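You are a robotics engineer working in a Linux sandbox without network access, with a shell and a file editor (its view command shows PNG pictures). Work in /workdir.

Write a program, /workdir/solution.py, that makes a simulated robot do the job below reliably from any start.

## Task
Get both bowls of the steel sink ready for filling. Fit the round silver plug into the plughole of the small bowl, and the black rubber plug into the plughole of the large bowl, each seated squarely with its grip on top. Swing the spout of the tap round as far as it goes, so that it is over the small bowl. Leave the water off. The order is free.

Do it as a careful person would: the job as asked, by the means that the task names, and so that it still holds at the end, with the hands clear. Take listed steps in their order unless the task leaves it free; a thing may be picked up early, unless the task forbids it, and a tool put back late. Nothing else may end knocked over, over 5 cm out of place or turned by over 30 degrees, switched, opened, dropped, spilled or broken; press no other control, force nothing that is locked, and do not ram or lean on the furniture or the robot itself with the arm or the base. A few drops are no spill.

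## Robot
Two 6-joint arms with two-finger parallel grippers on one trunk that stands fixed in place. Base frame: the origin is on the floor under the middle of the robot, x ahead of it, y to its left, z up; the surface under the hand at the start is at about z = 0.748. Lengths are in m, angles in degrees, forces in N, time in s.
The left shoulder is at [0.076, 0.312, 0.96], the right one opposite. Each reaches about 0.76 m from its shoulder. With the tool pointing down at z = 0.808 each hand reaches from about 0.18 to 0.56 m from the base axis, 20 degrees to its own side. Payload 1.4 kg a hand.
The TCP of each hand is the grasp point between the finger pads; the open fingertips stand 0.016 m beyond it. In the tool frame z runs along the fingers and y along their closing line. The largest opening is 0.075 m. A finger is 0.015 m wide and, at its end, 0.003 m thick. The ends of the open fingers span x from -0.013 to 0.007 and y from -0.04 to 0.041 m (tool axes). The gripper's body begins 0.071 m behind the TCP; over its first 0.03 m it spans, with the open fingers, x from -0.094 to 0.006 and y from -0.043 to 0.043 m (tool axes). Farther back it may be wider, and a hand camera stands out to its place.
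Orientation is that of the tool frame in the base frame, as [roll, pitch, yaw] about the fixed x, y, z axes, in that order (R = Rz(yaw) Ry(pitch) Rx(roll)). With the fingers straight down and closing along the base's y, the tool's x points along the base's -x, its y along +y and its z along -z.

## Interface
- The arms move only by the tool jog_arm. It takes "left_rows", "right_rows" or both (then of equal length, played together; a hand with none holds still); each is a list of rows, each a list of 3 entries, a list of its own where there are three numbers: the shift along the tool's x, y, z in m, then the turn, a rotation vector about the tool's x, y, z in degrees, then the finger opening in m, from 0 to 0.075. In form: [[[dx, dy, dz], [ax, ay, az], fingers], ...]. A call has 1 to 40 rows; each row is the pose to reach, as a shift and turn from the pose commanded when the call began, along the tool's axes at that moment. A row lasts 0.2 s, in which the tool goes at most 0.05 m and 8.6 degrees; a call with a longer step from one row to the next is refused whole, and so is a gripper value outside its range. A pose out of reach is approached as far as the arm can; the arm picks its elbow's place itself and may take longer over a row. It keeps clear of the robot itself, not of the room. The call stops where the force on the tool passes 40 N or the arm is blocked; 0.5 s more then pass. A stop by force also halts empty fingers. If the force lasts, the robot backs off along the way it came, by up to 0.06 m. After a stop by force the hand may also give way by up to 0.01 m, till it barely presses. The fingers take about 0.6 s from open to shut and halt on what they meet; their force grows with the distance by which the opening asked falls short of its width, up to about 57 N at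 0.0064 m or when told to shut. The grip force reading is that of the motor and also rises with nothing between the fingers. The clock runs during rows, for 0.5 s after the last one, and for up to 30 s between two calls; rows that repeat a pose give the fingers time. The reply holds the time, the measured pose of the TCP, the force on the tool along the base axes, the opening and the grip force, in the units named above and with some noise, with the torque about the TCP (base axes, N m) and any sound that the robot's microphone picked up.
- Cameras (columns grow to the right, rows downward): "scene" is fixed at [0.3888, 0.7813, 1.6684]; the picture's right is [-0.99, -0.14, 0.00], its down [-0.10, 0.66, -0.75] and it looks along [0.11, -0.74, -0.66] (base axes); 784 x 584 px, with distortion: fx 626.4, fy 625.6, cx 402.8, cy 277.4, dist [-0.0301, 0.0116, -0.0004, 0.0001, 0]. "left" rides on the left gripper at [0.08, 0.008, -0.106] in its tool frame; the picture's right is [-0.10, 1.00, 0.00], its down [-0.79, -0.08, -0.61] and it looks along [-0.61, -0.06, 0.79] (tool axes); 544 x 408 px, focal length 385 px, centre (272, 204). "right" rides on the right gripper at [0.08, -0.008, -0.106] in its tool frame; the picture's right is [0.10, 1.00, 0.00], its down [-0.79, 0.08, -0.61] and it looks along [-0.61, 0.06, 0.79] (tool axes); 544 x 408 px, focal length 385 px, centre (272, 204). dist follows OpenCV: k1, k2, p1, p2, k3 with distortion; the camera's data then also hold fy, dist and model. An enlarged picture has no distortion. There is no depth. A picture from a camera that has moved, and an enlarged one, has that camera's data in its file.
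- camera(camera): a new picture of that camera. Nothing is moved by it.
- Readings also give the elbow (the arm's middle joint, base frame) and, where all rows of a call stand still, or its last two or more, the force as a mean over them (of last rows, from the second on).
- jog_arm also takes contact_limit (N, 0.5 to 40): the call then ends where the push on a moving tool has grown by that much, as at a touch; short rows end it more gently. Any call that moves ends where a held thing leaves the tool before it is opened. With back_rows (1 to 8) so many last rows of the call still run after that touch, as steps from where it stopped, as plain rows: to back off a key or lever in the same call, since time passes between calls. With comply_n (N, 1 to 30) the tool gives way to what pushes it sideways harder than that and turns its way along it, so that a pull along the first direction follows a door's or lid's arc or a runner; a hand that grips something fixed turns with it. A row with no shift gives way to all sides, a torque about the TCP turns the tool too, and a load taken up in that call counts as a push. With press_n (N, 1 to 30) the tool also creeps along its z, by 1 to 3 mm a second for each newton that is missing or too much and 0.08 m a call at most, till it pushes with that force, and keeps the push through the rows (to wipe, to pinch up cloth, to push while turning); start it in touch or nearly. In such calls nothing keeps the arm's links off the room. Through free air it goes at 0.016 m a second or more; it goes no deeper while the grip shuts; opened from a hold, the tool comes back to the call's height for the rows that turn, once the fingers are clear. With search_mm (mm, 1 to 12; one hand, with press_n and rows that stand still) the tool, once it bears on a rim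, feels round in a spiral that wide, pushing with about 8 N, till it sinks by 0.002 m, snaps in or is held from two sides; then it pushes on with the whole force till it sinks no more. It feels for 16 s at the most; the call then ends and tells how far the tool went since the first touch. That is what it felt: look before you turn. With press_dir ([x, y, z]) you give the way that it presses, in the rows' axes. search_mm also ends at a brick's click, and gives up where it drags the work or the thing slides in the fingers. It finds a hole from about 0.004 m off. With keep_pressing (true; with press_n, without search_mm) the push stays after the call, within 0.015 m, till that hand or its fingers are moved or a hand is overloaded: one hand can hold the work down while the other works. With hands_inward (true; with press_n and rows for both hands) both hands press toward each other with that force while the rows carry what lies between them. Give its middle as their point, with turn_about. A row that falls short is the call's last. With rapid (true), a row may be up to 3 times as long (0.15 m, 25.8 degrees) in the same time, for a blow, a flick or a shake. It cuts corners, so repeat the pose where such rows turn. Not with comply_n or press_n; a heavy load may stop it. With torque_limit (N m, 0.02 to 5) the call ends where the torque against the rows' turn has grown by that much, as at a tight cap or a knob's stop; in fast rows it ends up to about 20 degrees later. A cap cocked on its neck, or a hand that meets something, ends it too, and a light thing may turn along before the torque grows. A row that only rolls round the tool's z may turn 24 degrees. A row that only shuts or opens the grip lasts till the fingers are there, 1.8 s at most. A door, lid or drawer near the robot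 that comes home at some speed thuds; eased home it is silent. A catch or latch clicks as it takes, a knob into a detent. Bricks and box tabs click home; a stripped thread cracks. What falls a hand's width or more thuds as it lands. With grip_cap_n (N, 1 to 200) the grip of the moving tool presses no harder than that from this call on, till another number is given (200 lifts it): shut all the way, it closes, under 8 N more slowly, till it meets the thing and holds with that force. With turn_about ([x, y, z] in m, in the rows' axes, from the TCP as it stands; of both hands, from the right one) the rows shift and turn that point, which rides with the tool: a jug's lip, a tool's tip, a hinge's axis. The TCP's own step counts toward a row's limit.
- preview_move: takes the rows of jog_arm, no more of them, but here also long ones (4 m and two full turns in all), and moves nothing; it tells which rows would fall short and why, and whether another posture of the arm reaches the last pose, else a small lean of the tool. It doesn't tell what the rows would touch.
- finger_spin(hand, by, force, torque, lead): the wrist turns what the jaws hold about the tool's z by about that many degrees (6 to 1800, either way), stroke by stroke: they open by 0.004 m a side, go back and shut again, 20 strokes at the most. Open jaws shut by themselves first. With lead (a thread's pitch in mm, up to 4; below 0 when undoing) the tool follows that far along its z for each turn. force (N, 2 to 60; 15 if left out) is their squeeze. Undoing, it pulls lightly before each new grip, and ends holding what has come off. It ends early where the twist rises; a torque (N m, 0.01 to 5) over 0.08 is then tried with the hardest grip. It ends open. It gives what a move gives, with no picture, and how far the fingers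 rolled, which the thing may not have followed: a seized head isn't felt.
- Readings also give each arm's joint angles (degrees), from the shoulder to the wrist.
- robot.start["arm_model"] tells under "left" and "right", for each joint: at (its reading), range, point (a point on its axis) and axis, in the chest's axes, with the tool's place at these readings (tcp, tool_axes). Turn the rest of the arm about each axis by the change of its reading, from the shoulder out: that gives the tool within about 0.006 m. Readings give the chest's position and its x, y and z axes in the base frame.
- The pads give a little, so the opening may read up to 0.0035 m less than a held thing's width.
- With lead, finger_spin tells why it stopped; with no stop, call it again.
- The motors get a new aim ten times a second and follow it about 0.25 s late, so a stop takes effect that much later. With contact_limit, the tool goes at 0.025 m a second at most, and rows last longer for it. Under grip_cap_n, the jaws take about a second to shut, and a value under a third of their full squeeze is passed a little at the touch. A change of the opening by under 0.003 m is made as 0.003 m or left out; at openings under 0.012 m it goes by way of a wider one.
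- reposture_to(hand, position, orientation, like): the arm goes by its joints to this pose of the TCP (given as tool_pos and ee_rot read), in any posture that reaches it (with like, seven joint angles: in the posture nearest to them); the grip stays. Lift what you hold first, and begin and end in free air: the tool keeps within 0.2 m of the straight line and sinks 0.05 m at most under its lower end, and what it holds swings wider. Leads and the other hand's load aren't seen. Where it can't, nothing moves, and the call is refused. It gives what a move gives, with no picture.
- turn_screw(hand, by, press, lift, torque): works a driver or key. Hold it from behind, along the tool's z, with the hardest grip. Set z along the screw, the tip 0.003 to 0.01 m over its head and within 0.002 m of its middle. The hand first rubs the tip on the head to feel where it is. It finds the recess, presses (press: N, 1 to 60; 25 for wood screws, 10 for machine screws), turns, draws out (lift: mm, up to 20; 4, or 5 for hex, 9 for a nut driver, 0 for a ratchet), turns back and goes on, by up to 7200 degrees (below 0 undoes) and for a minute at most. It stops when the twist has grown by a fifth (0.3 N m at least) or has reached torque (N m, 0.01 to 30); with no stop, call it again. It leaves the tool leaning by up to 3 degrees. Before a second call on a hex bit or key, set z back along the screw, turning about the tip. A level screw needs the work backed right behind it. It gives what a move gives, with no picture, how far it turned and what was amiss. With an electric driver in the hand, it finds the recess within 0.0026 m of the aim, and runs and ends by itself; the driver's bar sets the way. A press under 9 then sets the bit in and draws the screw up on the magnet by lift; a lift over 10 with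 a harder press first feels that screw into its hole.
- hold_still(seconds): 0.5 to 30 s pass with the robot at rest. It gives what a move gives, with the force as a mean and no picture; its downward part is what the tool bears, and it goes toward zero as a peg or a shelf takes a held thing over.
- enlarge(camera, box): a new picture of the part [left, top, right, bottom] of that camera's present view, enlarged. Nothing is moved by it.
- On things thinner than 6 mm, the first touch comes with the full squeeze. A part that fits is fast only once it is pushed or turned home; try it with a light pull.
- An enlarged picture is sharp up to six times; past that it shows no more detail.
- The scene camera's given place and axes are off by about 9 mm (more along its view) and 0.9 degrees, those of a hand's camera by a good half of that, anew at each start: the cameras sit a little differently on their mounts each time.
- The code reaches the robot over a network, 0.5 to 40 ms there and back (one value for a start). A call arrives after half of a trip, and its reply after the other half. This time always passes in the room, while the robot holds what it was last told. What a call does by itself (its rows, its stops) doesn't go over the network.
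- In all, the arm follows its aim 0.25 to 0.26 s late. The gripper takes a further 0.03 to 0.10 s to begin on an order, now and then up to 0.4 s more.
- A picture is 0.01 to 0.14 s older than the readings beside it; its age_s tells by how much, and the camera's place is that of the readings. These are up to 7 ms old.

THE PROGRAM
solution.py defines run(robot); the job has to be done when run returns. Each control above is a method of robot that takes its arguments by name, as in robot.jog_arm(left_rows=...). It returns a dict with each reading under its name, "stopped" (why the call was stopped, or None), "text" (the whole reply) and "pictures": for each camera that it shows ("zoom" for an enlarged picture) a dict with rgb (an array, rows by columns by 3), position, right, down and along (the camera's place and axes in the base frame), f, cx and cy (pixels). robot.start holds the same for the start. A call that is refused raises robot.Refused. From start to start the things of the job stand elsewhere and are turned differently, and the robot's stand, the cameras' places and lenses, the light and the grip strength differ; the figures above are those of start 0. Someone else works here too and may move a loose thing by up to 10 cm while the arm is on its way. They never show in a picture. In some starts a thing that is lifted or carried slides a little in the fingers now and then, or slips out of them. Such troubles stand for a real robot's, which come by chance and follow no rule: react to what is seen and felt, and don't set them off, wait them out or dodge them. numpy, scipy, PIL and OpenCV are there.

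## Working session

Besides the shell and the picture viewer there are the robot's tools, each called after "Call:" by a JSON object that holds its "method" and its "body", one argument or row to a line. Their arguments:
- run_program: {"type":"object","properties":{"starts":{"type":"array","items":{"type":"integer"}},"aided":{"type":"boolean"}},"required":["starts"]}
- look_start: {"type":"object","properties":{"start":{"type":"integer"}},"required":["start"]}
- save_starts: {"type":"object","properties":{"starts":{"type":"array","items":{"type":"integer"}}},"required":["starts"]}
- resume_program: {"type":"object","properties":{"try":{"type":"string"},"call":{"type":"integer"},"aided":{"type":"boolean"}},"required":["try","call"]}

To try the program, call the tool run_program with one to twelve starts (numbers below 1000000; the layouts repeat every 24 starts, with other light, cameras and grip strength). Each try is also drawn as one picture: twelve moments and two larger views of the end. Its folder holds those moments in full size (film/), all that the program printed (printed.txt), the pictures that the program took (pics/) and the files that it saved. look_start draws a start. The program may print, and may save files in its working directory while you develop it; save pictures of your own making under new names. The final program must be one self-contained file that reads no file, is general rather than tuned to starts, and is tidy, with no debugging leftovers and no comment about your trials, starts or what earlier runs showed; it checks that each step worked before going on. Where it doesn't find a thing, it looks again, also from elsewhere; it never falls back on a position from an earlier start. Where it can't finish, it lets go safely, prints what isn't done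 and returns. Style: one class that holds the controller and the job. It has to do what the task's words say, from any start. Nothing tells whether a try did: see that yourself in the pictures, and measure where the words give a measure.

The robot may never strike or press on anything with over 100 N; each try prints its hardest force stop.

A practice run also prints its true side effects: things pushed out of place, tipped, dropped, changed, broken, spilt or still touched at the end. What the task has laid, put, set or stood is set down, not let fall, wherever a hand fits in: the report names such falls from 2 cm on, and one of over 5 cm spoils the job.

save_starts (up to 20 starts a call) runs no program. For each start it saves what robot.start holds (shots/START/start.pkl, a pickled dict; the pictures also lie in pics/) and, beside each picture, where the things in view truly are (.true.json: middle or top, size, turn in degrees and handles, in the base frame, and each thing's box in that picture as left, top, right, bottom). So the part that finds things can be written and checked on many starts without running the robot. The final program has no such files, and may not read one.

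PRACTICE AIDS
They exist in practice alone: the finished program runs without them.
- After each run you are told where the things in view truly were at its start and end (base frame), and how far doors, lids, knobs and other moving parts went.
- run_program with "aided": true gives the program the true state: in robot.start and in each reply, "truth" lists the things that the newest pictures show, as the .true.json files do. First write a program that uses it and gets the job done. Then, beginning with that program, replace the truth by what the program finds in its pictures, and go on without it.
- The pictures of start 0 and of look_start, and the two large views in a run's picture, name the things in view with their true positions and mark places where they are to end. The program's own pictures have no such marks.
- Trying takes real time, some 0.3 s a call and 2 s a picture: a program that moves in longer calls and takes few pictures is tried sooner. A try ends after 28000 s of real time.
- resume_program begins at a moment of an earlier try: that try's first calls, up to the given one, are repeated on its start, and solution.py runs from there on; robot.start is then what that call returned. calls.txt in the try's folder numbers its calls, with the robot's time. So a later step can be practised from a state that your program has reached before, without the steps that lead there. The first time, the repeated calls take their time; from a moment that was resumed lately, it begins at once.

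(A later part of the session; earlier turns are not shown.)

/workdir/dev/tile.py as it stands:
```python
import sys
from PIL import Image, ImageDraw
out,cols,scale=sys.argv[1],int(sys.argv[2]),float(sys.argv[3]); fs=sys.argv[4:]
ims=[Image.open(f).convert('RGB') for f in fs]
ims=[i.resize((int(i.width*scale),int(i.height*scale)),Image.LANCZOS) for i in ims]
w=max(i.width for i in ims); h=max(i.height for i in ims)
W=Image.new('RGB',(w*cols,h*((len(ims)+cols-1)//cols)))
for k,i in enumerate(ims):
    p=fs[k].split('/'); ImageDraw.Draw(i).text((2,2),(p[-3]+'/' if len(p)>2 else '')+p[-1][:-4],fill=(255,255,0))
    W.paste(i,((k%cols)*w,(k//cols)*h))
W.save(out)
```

```bash
cd /workdir/runs/011_start4 && grep -v "origin" debug.txt | awk '/jog/ && !/left the|slip|stop|thud|sound/ {next} {print}' | cut -c1-260 | sed -n '1,150p'
```

```text
   align [86.7,8.2,-112.6] 0.92
   align [76.6,-10.1,-105.2] 0.95
   align [-88.1,-395.2,904.6] 0.80
locate_spout
   #1 spout 205.0 0.58
park left
  travel left [-385.8,637.1,302.0][20.0,25.0,0.0]
park right
  travel right [-385.8,-122.9,302.0][-20.0,25.0,0.0]
   #2 plug [-4.7,-4.1,3.5] tilt [5.0,-6.7] score 0.57
   #3 plug [48.3,-48.9,6.5] tilt [-0.5,0.2] score 0.94
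fit_plug silver plug
pick_up silver plug
  travel left [-166.7,417.5,245.0][-14.3,16.2,0.0]
sight_plughole silver plug
   #4 hole ('[-19.0,4.7,1.9]', '[-0.8,-0.4,5.2]')
locate_plug silver plug
  travel left [-157.3,470.4,244.2][-125.5,-10.4,0.0]
sight_plug silver plug 0.15
   #5 plug [-38.9,425.6,24.9] tilt [-4.4,6.0] score 0.58
park left
  travel left [-364.0,639.5,301.1][20.0,25.0,0.0]
   #6 plug [-4.7,-4.1,4.1] tilt [4.8,-7.0] score 0.56
  travel left [-155.6,414.3,245.0][-15.3,13.9,0.0]
sight_plug silver plug 0.15
   #7 plug [57.3,-59.8,-0.8] tilt [-0.2,-1.5] score 0.61
!! pick_up it is out of reach
!! fit_plug it is out of reach
fit_plug silver plug
pick_up silver plug
locate_plug silver plug
  travel left [-195.7,132.2,244.7][-41.8,39.9,0.0]
sight_plug silver plug 0.15
   #8 plug [2.7,0.3,-0.2] tilt [-7.0,1.7] score 0.43
park left
  travel left [-364.0,639.5,301.1][20.0,25.0,0.0]
   #9 plug [-4.7,-3.8,1.9] tilt [5.8,-5.7] score 0.55
  travel left [-155.6,414.3,245.0][-15.3,13.9,0.0]
sight_plug silver plug 0.15
   #10 plug [57.4,-59.6,-0.7] tilt [-0.4,-2.0] score 0.61
!! pick_up it is out of reach
!! fit_plug it is out of reach
fit_plug silver plug
pick_up silver plug
locate_plug silver plug
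  travel left [-193.3,134.3,244.8][-42.1,39.8,0.0]
sight_plug silver plug 0.15
   #11 plug [13.5,-7.4,-7.8] tilt [-4.4,2.2] score 0.52
park left
  travel left [-364.0,639.5,301.1][20.0,25.0,0.0]
   #12 plug [-4.7,-3.9,3.0] tilt [5.0,-6.6] score 0.57
  travel left [-155.6,414.3,245.0][-15.3,13.9,0.0]
sight_plug silver plug 0.15
   #13 plug [57.2,-59.6,-0.5] tilt [-0.5,-1.6] score 0.58
  travel left [-211.1,624.9,297.0][7.9,15.3,0.0]
sight_plug silver plug 0.15
   #14 plug [286.7,254.5,158.6] tilt [4.3,0.8] score 0.67
!! pick_up it is out of reach
!! fit_plug it is out of reach
fit_plug silver plug
pick_up silver plug
locate_plug silver plug
  travel left [-45.1,353.6,333.5][-19.9,50.6,0.0]
sight_plug silver plug 0.15
   #15 plug [261.0,282.7,157.7] tilt [5.9,2.4] score 0.42
park left
  travel left [-364.0,639.5,301.1][20.0,25.0,0.0]
   #16 plug [48.9,123.2,0.3] tilt [-1.1,5.3] score 0.58
  travel left [-155.6,414.3,245.0][-15.3,13.9,0.0]
sight_plug silver plug 0.15
   #17 plug [48.2,-47.8,-2.0] tilt [0.2,6.0] score 0.54
  travel left [-211.1,624.9,297.0][7.9,15.3,0.0]
sight_plug silver plug 0.15
   #18 plug [-100.8,687.3,154.6] tilt [1.5,1.0] score 0.75
  travel left [-98.6,687.9,225.3][15.1,24.2,0.0]
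sight_plug silver plug 0.13
   #19 plug [-101.0,687.3,157.1] tilt [-0.1,-0.2] score 0.77
  travel left [-101.0,687.3,211.1][15.1,24.0,0.0]
  settle left [-101.0,687.3,186.1][15.1,24.0,0.0]
sight_plug silver plug 0.02
   #20 plug [-100.9,686.6,157.4] tilt [2.2,0.3] score 0.70
  rise left 0.02
sight_load silver plug
   #21 plug [-101.0,686.3,175.5] tilt [1.5,0.3] score 0.67
   load [10.0,0.2,27.4] [25.5,-0.3] True
measure_plughole silver plug
  travel left [-51.9,482.7,147.3][-29.3,23.0,-0.3]
      jog l t133.7 n23 [-95.6,628.3,259.4][5.7,27.7,-0.4] lead [0.0,0.0,0.0,0.0,0.0,0.0] F [0.1, 0.6, 0.2] w 0.0 15.1 stopped in row 7 (left hand): the held thing left the tool; the commanded pose is now the measured one  
!! travel it slipped out of the fingers
!! measure_plughole it slipped out of the fingers
!! fit_plug it slipped out of the fingers
park left
  travel left [-364.0,639.5,301.1][20.0,25.0,0.0]
park right
fit_plug black plug
pick_up black plug
  travel right [-144.0,-4.9,245.0][3.6,16.6,0.0]
sight_plughole black plug
   #22 hole ('[-10.9,16.6,7.3]', '[4.3,-1.8,-2.7]')
locate_plug black plug
  travel right [-105.0,-46.5,244.9][-1.5,18.6,0.0]
sight_plug black plug 0.15
   #23 plug [47.9,-50.5,1.7] tilt [-0.3,-0.0] score 0.94
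  travel right [20.0,-45.6,95.0][-10.2,33.1,0.0]
sight_plug black plug 0.13
   #24 plug [47.4,-52.2,4.3] tilt [-0.5,-0.0] score 0.89
  travel right [47.4,-52.2,77.3][-10.4,36.0,0.0]
  settle right [47.4,-52.2,52.3][-10.4,36.0,0.0]
sight_plug black plug 0.02
   #25 plug [48.3,-56.3,5.8] tilt [-0.9,0.2] score 0.83
  settle right [48.3,-56.3,53.8][-10.4,36.0,0.0]
sight_plug black plug 0.02
   #26 plug [48.3,-55.7,6.0] tilt [-1.0,0.2] score 0.88
  rise right 0.02
sight_load black plug
   #27 plug [48.3,-56.2,28.6] tilt [-0.4,-0.0] score 0.88
   load [29.0,0.2,38.7] [35.3,-0.3] True
measure_plughole black plug
  travel right [-34.0,-105.0,121.3][5.8,22.6,-0.3]
sight_plughole black plug
   #28 hole None
  travel right [-87.2,78.8,131.9][8.4,22.2,-0.3]
sight_plughole black plug
   #29 hole ('[-0.2,-0.4,2.3]', '[0.3,-0.1,0.3]')
set_down black plug 
  travel right [1.2,0.4,68.4][14.6,35.3,-0.3]
sight_load black plug
   #30 plug [-0.5,-1.9,10.4] tilt [-1.1,-0.5] score 0.84
   load [27.5,0.2,39.8] [33.0,-0.4] True
  settle right [1.3,0.4,60.3][14.6,33.0,-0.4]
press_down right [1.3,0.4,48.3][14.6,33.0,-0.4]
sight_load black plug
   #31 plug [3.0,-1.1,5.0] tilt [-0.2,-0.0] score 0.82
   load [27.4,0.2,39.8] [32.9,-0.3] True
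  rise right 0.018
sight_load black plug
   #32 plug [1.2,-1.2,17.0] tilt [0.7,-0.0] score 0.82
   load [27.4,0.2,39.8] [32.9,-0.4] True
  settle right [-0.5,1.2,60.3][14.6,32.9,-0.4]
press_down right [-0.5,1.2,48.3][14.6,32.9,-0.4]
sight_load black plug
   #33 plug [-0.6,0.5,2.8] tilt [-0.8,0.2] score 0.85
   load [26.8,0.1,40.1] [32.1,-0.2] True
let_go black plug
  rise right 0.03
  travel right [-17.1,-8.6,101.5][18.9,25.5,-0.5]
sight_plug black plug 0.13
   #34 plug [0.7,-2.1,1.7] tilt [-1.6,0.5] score 0.93
park left
park right
```

View /workdir/runs/011_start4/film.png

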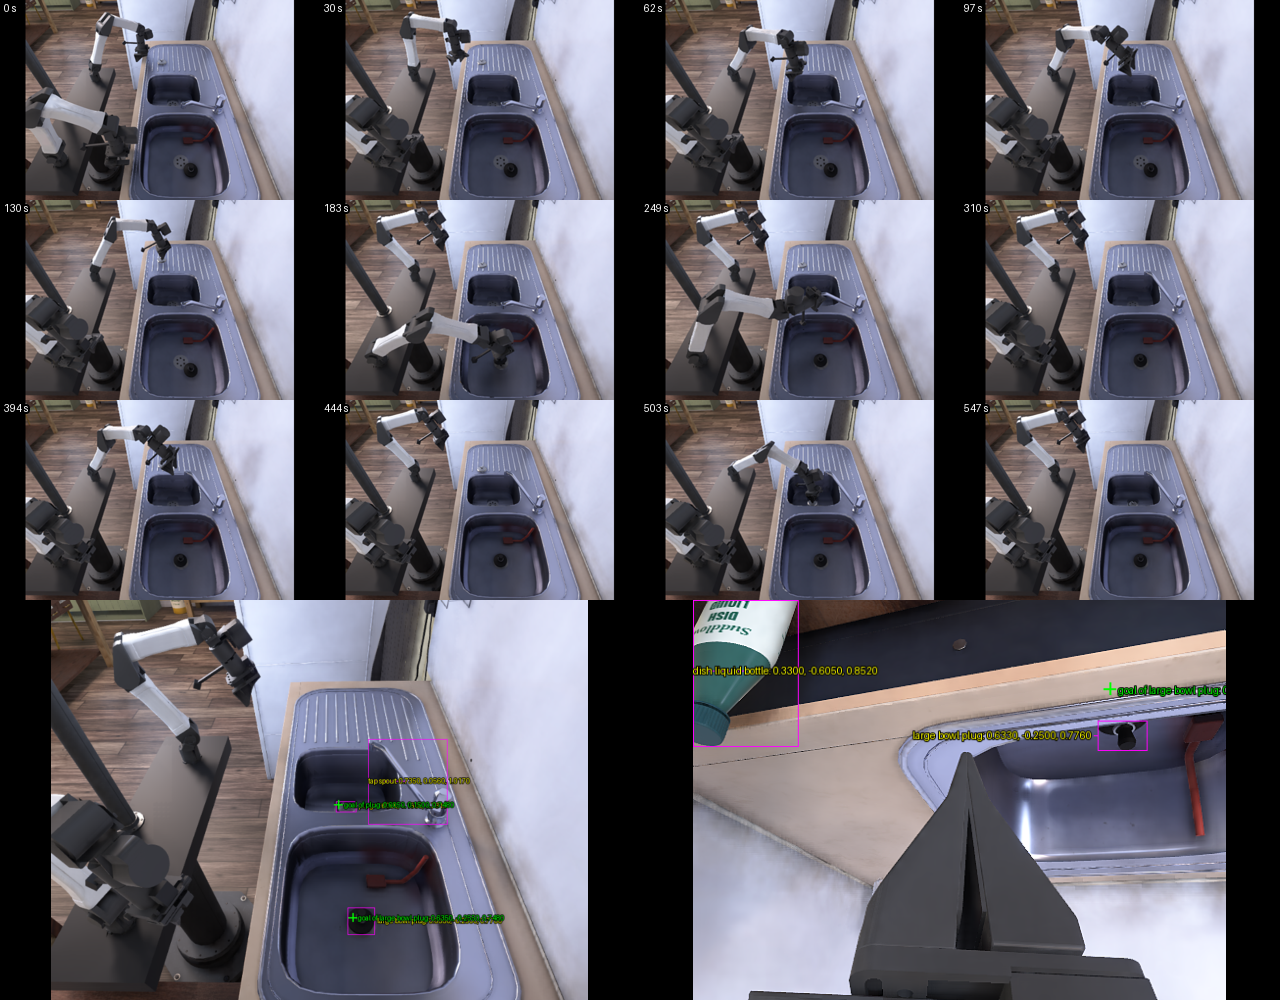

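```bash
cd /workdir/runs/011_start4 && grep -v "origin" debug.txt | awk '/jog/ && !/left the|slip|stop|thud|sound/ {next} {print}' | cut -c1-230 | sed -n '151,$p' | grep -v "^park\|^sight_\|^!! \(travel\|fit\|measure\)"; grep -n -i "thud\|sound" -r debug.txt calls.txt | head -5; sed -n '1,3p' calls.txt | cut -c1-200
```

```text
  travel right [-365.9,-126.3,297.5][-20.0,25.0,0.0]
push_spout
locate_spout
   #35 spout 206.0 0.57
  travel right [43.9,80.2,297.0][67.0,85.0,0.0]
  travel right [-365.9,-126.3,297.5][-20.0,25.0,0.0]
locate_spout
   #36 spout 148.0 0.62
push_spout
locate_spout
   #37 spout 149.0 0.61
  travel left [-0.1,277.0,296.1][-10.0,80.0,0.0]
  travel left [-364.0,639.5,301.1][20.0,25.0,0.0]
locate_spout
   #38 spout 141.0 0.59
check_plug black plug
locate_plug black plug
  travel right [-128.7,-4.7,245.0][3.3,14.1,0.0]
   #39 plug [-2.3,5.3,-2.4] tilt [0.2,0.0] score 0.92
  travel right [-365.9,-126.3,297.5][-20.0,25.0,0.0]
check_spout
locate_spout
   #40 spout 141.0 0.59
fit_plug silver plug
pick_up silver plug
locate_plug silver plug
  travel left [-310.0,632.0,283.4][11.0,16.6,0.0]
   #41 plug [-113.6,646.4,163.1] tilt [3.1,-0.1] score 0.52
  travel left [-364.0,639.5,301.1][20.0,25.0,0.0]
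   #42 plug [48.1,121.1,4.1] tilt [0.5,3.9] score 0.56
  travel left [-155.6,414.3,245.0][-15.3,13.9,0.0]
   #43 plug [74.0,-32.1,-3.0] tilt [-0.1,-5.3] score 0.32
  travel left [-211.1,624.9,297.0][7.9,15.3,0.0]
   #44 plug [285.8,259.2,161.0] tilt [1.2,4.0] score 0.58
  travel left [-213.6,782.2,307.4][26.5,21.2,0.0]
   #45 plug [-97.5,650.3,155.0] tilt [0.2,0.3] score 0.80
  travel left [-95.1,650.7,225.2][10.8,28.2,0.0]
   #46 plug [-96.8,647.2,157.3] tilt [0.0,-0.2] score 0.76
  travel left [-96.8,647.2,211.3][10.4,28.0,0.0]
  settle left [-96.8,647.2,186.3][10.4,28.0,0.0]
   #47 plug [-95.3,647.9,157.5] tilt [0.2,-0.2] score 0.73
  rise left 0.02
      jog l t361.1 n5 [-96.3,647.9,208.7][10.5,27.9,0.2] lead [0.0,0.0,0.0,0.0,0.0,0.0] F [-0.2, 0.5, 0.3] w 0.0 30.0 stopped in row 5 (left hand): the held thing left the tool; the commanded pose is now the measured one  
!! rise it slipped out of the fingers
!! pick_up it slipped out of the fingers
fit_plug silver plug
pick_up silver plug
locate_plug silver plug
  travel left [-196.7,638.1,291.0][9.0,15.5,0.0]
   #48 plug [-95.4,649.7,154.1] tilt [-3.2,0.9] score 0.69
  travel left [-92.9,650.2,224.3][10.7,28.2,0.0]
   #49 plug [-96.3,646.7,156.9] tilt [-0.3,-0.2] score 0.79
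  travel left [-96.3,646.7,210.9][10.3,28.0,0.0]
  settle left [-96.3,646.7,185.9][10.3,28.0,0.0]
   #50 plug [-96.0,646.7,157.2] tilt [0.4,-0.2] score 0.74
  rise left 0.02
      jog l t381.7 n5 [-97.2,647.8,203.2][10.5,27.5,0.2] lead [0.0,0.0,0.0,0.0,0.0,0.0] F [0.5, 0.2, 0.2] w 0.0 21.6 stopped in row 5 (left hand): the held thing left the tool; the commanded pose is now the measured one  
!! rise it slipped out of the fingers
!! pick_up it slipped out of the fingers
fit_plug silver plug
pick_up silver plug
locate_plug silver plug
  travel left [-196.7,638.1,291.0][9.0,15.5,0.0]
   #51 plug [286.2,289.2,160.2] tilt [2.2,3.2] score 0.61
!! pick_up it is out of reach
fit_plug silver plug
pick_up silver plug
locate_plug silver plug
  travel left [-37.6,371.0,330.0][-17.8,50.3,0.0]
   #52 plug [255.1,344.9,159.6] tilt [6.2,2.8] score 0.37
  travel left [-364.0,639.5,301.1][20.0,25.0,0.0]
   #53 plug [48.2,123.7,-0.7] tilt [-0.1,6.5] score 0.58
  travel left [-155.6,414.3,245.0][-15.3,13.9,0.0]
   #54 plug [-79.3,240.8,149.7] tilt [2.2,4.1] score 0.31
  travel left [-211.1,624.9,297.0][7.9,15.3,0.0]
   #55 plug [-95.1,649.6,154.1] tilt [-2.7,1.3] score 0.70
  travel left [-92.6,650.1,224.3][10.7,28.2,0.0]
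   #56 plug [-96.4,649.0,157.0] tilt [-0.2,-0.2] score 0.77
  travel left [-96.4,649.0,211.0][10.6,28.0,0.0]
  settle left [-96.4,649.0,186.0][10.6,28.0,0.0]
   #57 plug [-95.3,648.8,157.1] tilt [0.2,-0.1] score 0.75
  rise left 0.02
   #58 plug [-97.4,648.1,176.7] tilt [1.1,0.2] score 0.69
   load [11.9,-0.0,26.2] [28.9,-0.2] True
measure_plughole silver plug
  travel left [-124.0,419.5,159.5][-40.8,23.6,-0.2]
      jog l t430.3 n22 [-105.6,585.6,263.5][-3.4,27.7,-0.2] lead [0.0,0.0,0.0,0.0,0.0,0.0] F [7.5, 0.1, 3.6] w 0.0 0.1 stopped in row 8 (left hand): the held thing left the tool; the commanded pose is now the measured one  
  travel left [-364.0,639.5,301.1][20.0,25.0,0.0]
check_plug black plug
locate_plug black plug
  travel right [-131.4,2.2,245.0][4.1,13.6,0.0]
   #59 plug [-2.3,5.8,-2.5] tilt [0.0,0.0] score 0.91
  travel right [-365.9,-126.3,297.5][-20.0,25.0,0.0]
check_spout
locate_spout
   #60 spout 141.0 0.59
fit_plug silver plug
pick_up silver plug
locate_plug silver plug
  travel left [-310.0,632.0,283.4][11.0,16.6,0.0]
   #61 plug [-113.9,599.6,169.6] tilt [2.5,4.7] score 0.50
  travel left [-364.0,639.5,301.1][20.0,25.0,0.0]
   #62 plug [49.7,123.1,0.4] tilt [0.5,3.2] score 0.54
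  travel left [-155.6,414.3,245.0][-15.3,13.9,0.0]
   #63 plug [47.6,-33.0,0.4] tilt [-1.6,0.2] score 0.38
  travel left [-211.1,624.9,297.0][7.9,15.3,0.0]
   #64 plug [-98.1,602.5,153.9] tilt [1.9,-0.3] score 0.68
  travel left [-95.6,602.8,224.1][5.2,28.2,0.0]
   #65 plug [-98.9,599.4,156.7] tilt [-0.1,0.3] score 0.77
  travel left [-98.9,599.4,210.7][4.8,28.0,0.0]
  settle left [-98.9,599.4,185.7][4.8,28.0,0.0]
   #66 plug [-98.1,599.3,156.5] tilt [1.3,-0.3] score 0.74
  rise left 0.02
   #67 plug [-100.0,599.5,176.8] tilt [1.2,-0.0] score 0.73
   load [13.9,-0.4,25.2] [29.2,0.0] True
measure_plughole silver plug
  travel left [-48.9,481.5,136.4][-24.2,22.8,0.0]
   #68 hole ('[1.4,1.5,0.4]', '[-0.4,0.2,-0.0]')
set_down silver plug 
  travel left [-29.9,405.4,48.8][-35.6,29.2,0.0]
   #69 plug [-30.0,409.0,17.4] tilt [0.8,-1.0] score 0.75
   load [13.7,-0.1,27.1] [29.8,-0.5] True
  settle left [-31.1,406.2,42.3][-35.6,29.8,-0.5]
press_down left [-31.1,406.2,30.3][-35.6,29.8,-0.5]
   #70 plug [-31.5,408.3,0.7] tilt [0.6,-0.6] score 0.85
   load [14.7,0.2,24.3] [30.6,-0.7] True
  rise left 0.018
   #71 plug [-31.1,407.3,12.4] tilt [1.2,-1.2] score 0.82
   load [14.0,0.1,27.1] [31.0,-1.0] True
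  settle left [-30.5,404.5,42.4][-35.6,31.0,-1.0]
press_down left [-30.5,404.5,30.4][-35.6,31.0,-1.0]
   #72 plug [-29.0,404.4,0.8] tilt [0.4,-0.5] score 0.84
   load [15.2,0.3,24.0] [32.2,-1.1] True
let_go silver plug
  rise left 0.03
  travel left [-20.2,399.6,67.0][-35.7,33.6,-0.9]
   #73 plug [-29.5,404.0,1.5] tilt [0.4,-0.4] score 0.78
  travel left [-365.8,637.2,301.0][20.0,25.0,0.0]
check_plug silver plug
locate_plug silver plug
  travel left [-155.6,413.2,245.0][-15.0,14.2,0.0]
   #74 plug [-29.6,404.7,-1.9] tilt [-1.4,0.2] score 0.90
  travel left [-365.8,637.2,301.0][20.0,25.0,0.0]
check_plug black plug
locate_plug black plug
  travel right [-131.5,2.8,245.0][4.1,13.6,0.0]
   #75 plug [-1.8,5.9,-2.4] tilt [0.1,-0.0] score 0.93
  travel right [-365.9,-126.3,297.5][-20.0,25.0,0.0]
check_spout
locate_spout
   #76 spout 141.0 0.58
1 1.8 s camera
2 5.9 s jog_arm
3 9.2 s jog_arm
```

```bash
cd /workdir/runs/011_start4 && grep -B7 "held thing left" debug.txt | grep -v "origin" | cut -c1-150; python /workdir/dev/tile.py /workdir/dev/t.png 3 0.9 dbg_020.jpg dbg_021.jpg dbg_047.jpg dbg_058.jpg dbg_067.jpg dbg_069.jpg; cd ..; for r in 011_start1 011_start2 011_start3; do echo $r; grep "  load" $r/debug.txt | tr -d '\n' | sed 's/   load//g; s/True//g'; echo; done
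```

```text
  rise left 0.02
      jog l t129.3 n5 [-102.9,685.5,204.7][15.0,24.0,-0.2] lead [0.0,0.8,-0.9,0.7,-0.1,0.1] F [-3.0, -1.0, -1.0] w 0.0196 24.4   
sight_load silver plug
   #21 plug [-101.0,686.3,175.5] tilt [1.5,0.3] score 0.67
   load [10.0,0.2,27.4] [25.5,-0.3] True
measure_plughole silver plug
  travel left [-51.9,482.7,147.3][-29.3,23.0,-0.3]
      jog l t133.7 n23 [-95.6,628.3,259.4][5.7,27.7,-0.4] lead [0.0,0.0,0.0,0.0,0.0,0.0] F [0.1, 0.6, 0.2] w 0.0 15.1 stopped in row 7 (left hand): th
--
      jog l t353.5 n3 [-96.9,647.1,183.0][10.2,27.8,-0.0] lead [0.1,0.6,0.2,-0.1,-0.1,0.0] F [-3.0, -1.5, -0.6] w 0.0595 0.0   
      jog l t354.6 n3 [-97.5,647.1,185.8][10.4,27.6,0.2] lead [0.0,-1.0,-0.0,-0.3,0.0,-0.2] F [-0.7, -0.1, -1.4] w 0.0595 0.0   
sight_plug silver plug 0.02
   #47 plug [-95.3,647.9,157.5] tilt [0.2,-0.2] score 0.73
      jog l t358.8 n4 [-96.6,648.0,188.5][10.6,27.9,0.2] lead [-0.1,-0.9,0.4,-0.4,-0.0,-0.1] F [2.3, 0.3, 0.4] w 0.0192 21.1   
  rise left 0.02
      jog l t361.1 n5 [-96.3,647.9,208.7][10.5,27.9,0.2] lead [0.0,0.0,0.0,0.0,0.0,0.0] F [-0.2, 0.5, 0.3] w 0.0 30.0 stopped in row 5 (left hand): th
--
      jog l t374.0 n6 [-96.1,646.6,189.3][10.4,28.3,0.0] lead [-0.2,0.6,0.6,-0.5,0.2,0.2] F [0.4, -0.3, 1.9] w 0.0604 0.0   
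      jog l t375.1 n3 [-96.5,646.6,184.2][10.4,28.0,0.1] lead [-0.1,0.9,0.2,-0.1,0.0,0.2] F [-1.0, 1.0, 1.7] w 0.0604 0.2   
sight_plug silver plug 0.02
   #50 plug [-96.0,646.7,157.2] tilt [0.4,-0.2] score 0.74
      jog l t379.4 n4 [-96.5,646.3,182.5][10.4,27.7,0.0] lead [-0.0,0.5,0.4,-0.2,0.0,0.3] F [-2.1, 0.3, 0.5] w 0.0192 24.3   
  rise left 0.02
      jog l t381.7 n5 [-97.2,647.8,203.2][10.5,27.5,0.2] lead [0.0,0.0,0.0,0.0,0.0,0.0] F [0.5, 0.2, 0.2] w 0.0 21.6 stopped in row 5 (left hand): the
--
  rise left 0.02
      jog l t426.2 n5 [-99.1,647.9,205.3][10.4,27.7,-0.1] lead [0.2,-1.0,-0.3,-0.2,-0.2,0.0] F [-0.9, -0.5, -2.5] w 0.0192 23.8   
sight_load silver plug
   #58 plug [-97.4,648.1,176.7] tilt [1.1,0.2] score 0.69
   load [11.9,-0.0,26.2] [28.9,-0.2] True
measure_plughole silver plug
  travel left [-124.0,419.5,159.5][-40.8,23.6,-0.2]
      jog l t430.3 n22 [-105.6,585.6,263.5][-3.4,27.7,-0.2] lead [0.0,0.0,0.0,0.0,0.0,0.0] F [7.5, 0.1, 3.6] w 0.0 0.1 stopped in row 8 (left hand): t
011_start1
 [7.4,-0.1,24.5] [18.4,-0.3]  [6.2,-0.2,25.6] [17.2,0.1]  [6.7,-0.1,24.4] [17.6,0.5]  [5.4,-0.3,25.3] [16.7,0.3]  [4.7,-0.2,25.8] [16.4,0.1]  [5.3,0.1,24.5] [16.8,0.3]  [29.4,-0.1,39.3] [40.1,0.3]  [29.3,-0.1,39.5] [40.0,0.2]  [30.2,-1.7,37.9] [42.5,3.6]  [10.7,-0.7,40.5] [18.0,1.2]  [10.8,-0.6,40.6] [18.3,1.3]  [10.1,-0.4,41.0] [17.5,1.1] 
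011_start2
 [12.9,0.2,21.6] [30.3,0.1]  [12.7,-0.1,21.8] [29.5,-0.1]  [13.0,0.3,21.3] [30.4,-0.8]  [12.6,-0.2,27.5] [18.3,0.5]  [12.0,-0.9,29.0] [18.5,1.6]  [13.0,-0.6,27.6] [19.5,1.2]  [15.8,0.2,44.7] [20.9,-0.4]  [15.8,0.2,44.8] [20.9,-0.3]  [14.8,0.3,45.3] [20.2,-0.6] 
011_start3
 [10.1,0.3,22.6] [25.3,-0.4]  [9.6,0.2,23.0] [24.9,-0.4]  [10.4,0.1,21.5] [25.9,-0.3]  [31.1,-1.0,37.4] [42.5,0.1]  [31.2,-0.9,37.5] [42.2,-0.6]  [31.0,-0.9,37.7] [42.6,-0.6]  [31.0,-0.9,37.6] [42.5,-0.2]  [30.8,-0.8,37.8] [42.7,-0.7] 
```

View /workdir/dev/t.png

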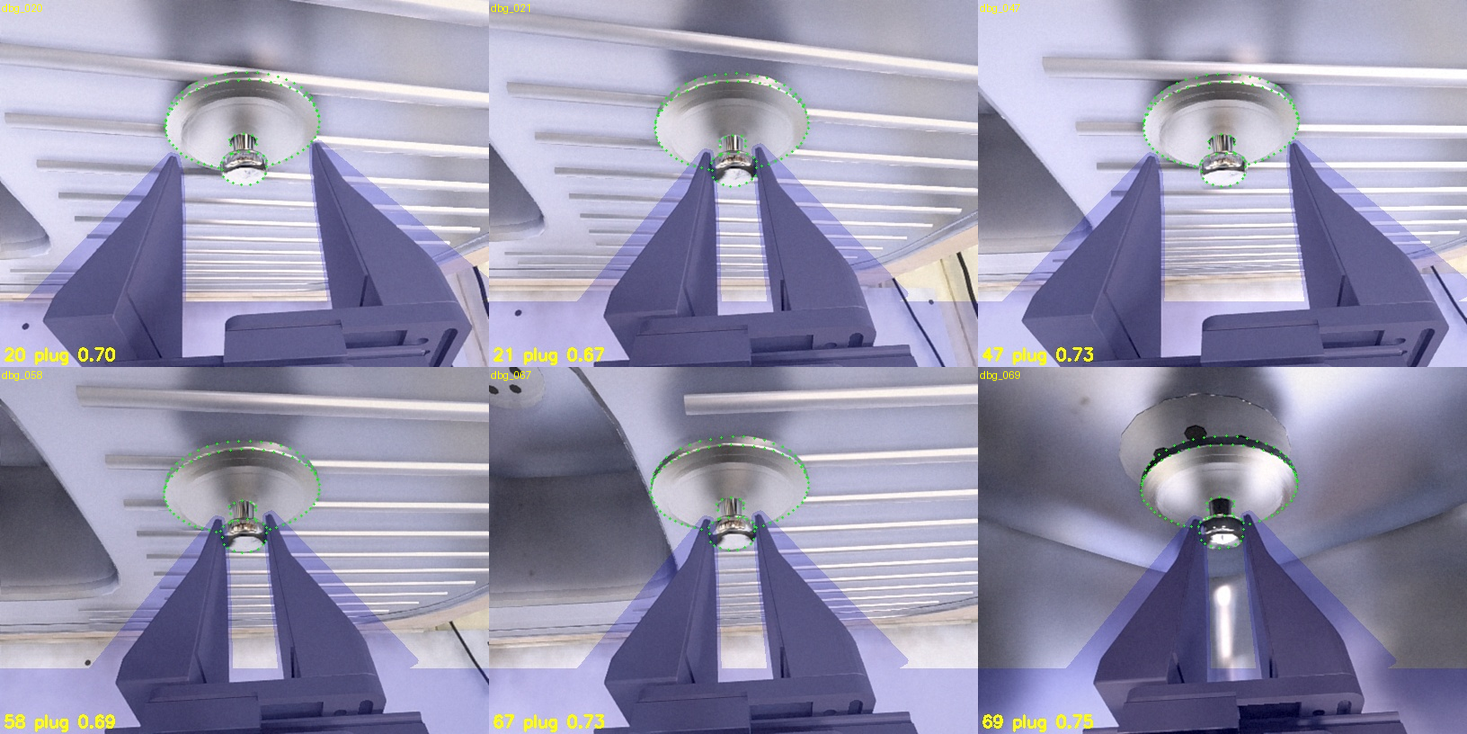

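```bash
cd /workdir/runs && L=""; for r in 011_start1 011_start2 011_start3 011_start4; do for n in $(grep -A8 "^let_go" $r/debug.txt | grep -o "#[0-9]* plug" | tr -dc '0-9\n'); do L="$L $(printf "$r/dbg_%03d.jpg $r/dbg_%03d.jpg" $((n-1)) $n)"; done; done; echo $L | wc -w; python /workdir/dev/tile.py /workdir/dev/t.png 4 0.75 $(echo $L | cut -d' ' -f1-20); ls 011_start1/pics | head -8
```

```text
22
000_left.json
000_left.png
000_right.json
000_right.png
000_scene.json
000_scene.png
001_scene.json
001_scene.png
```

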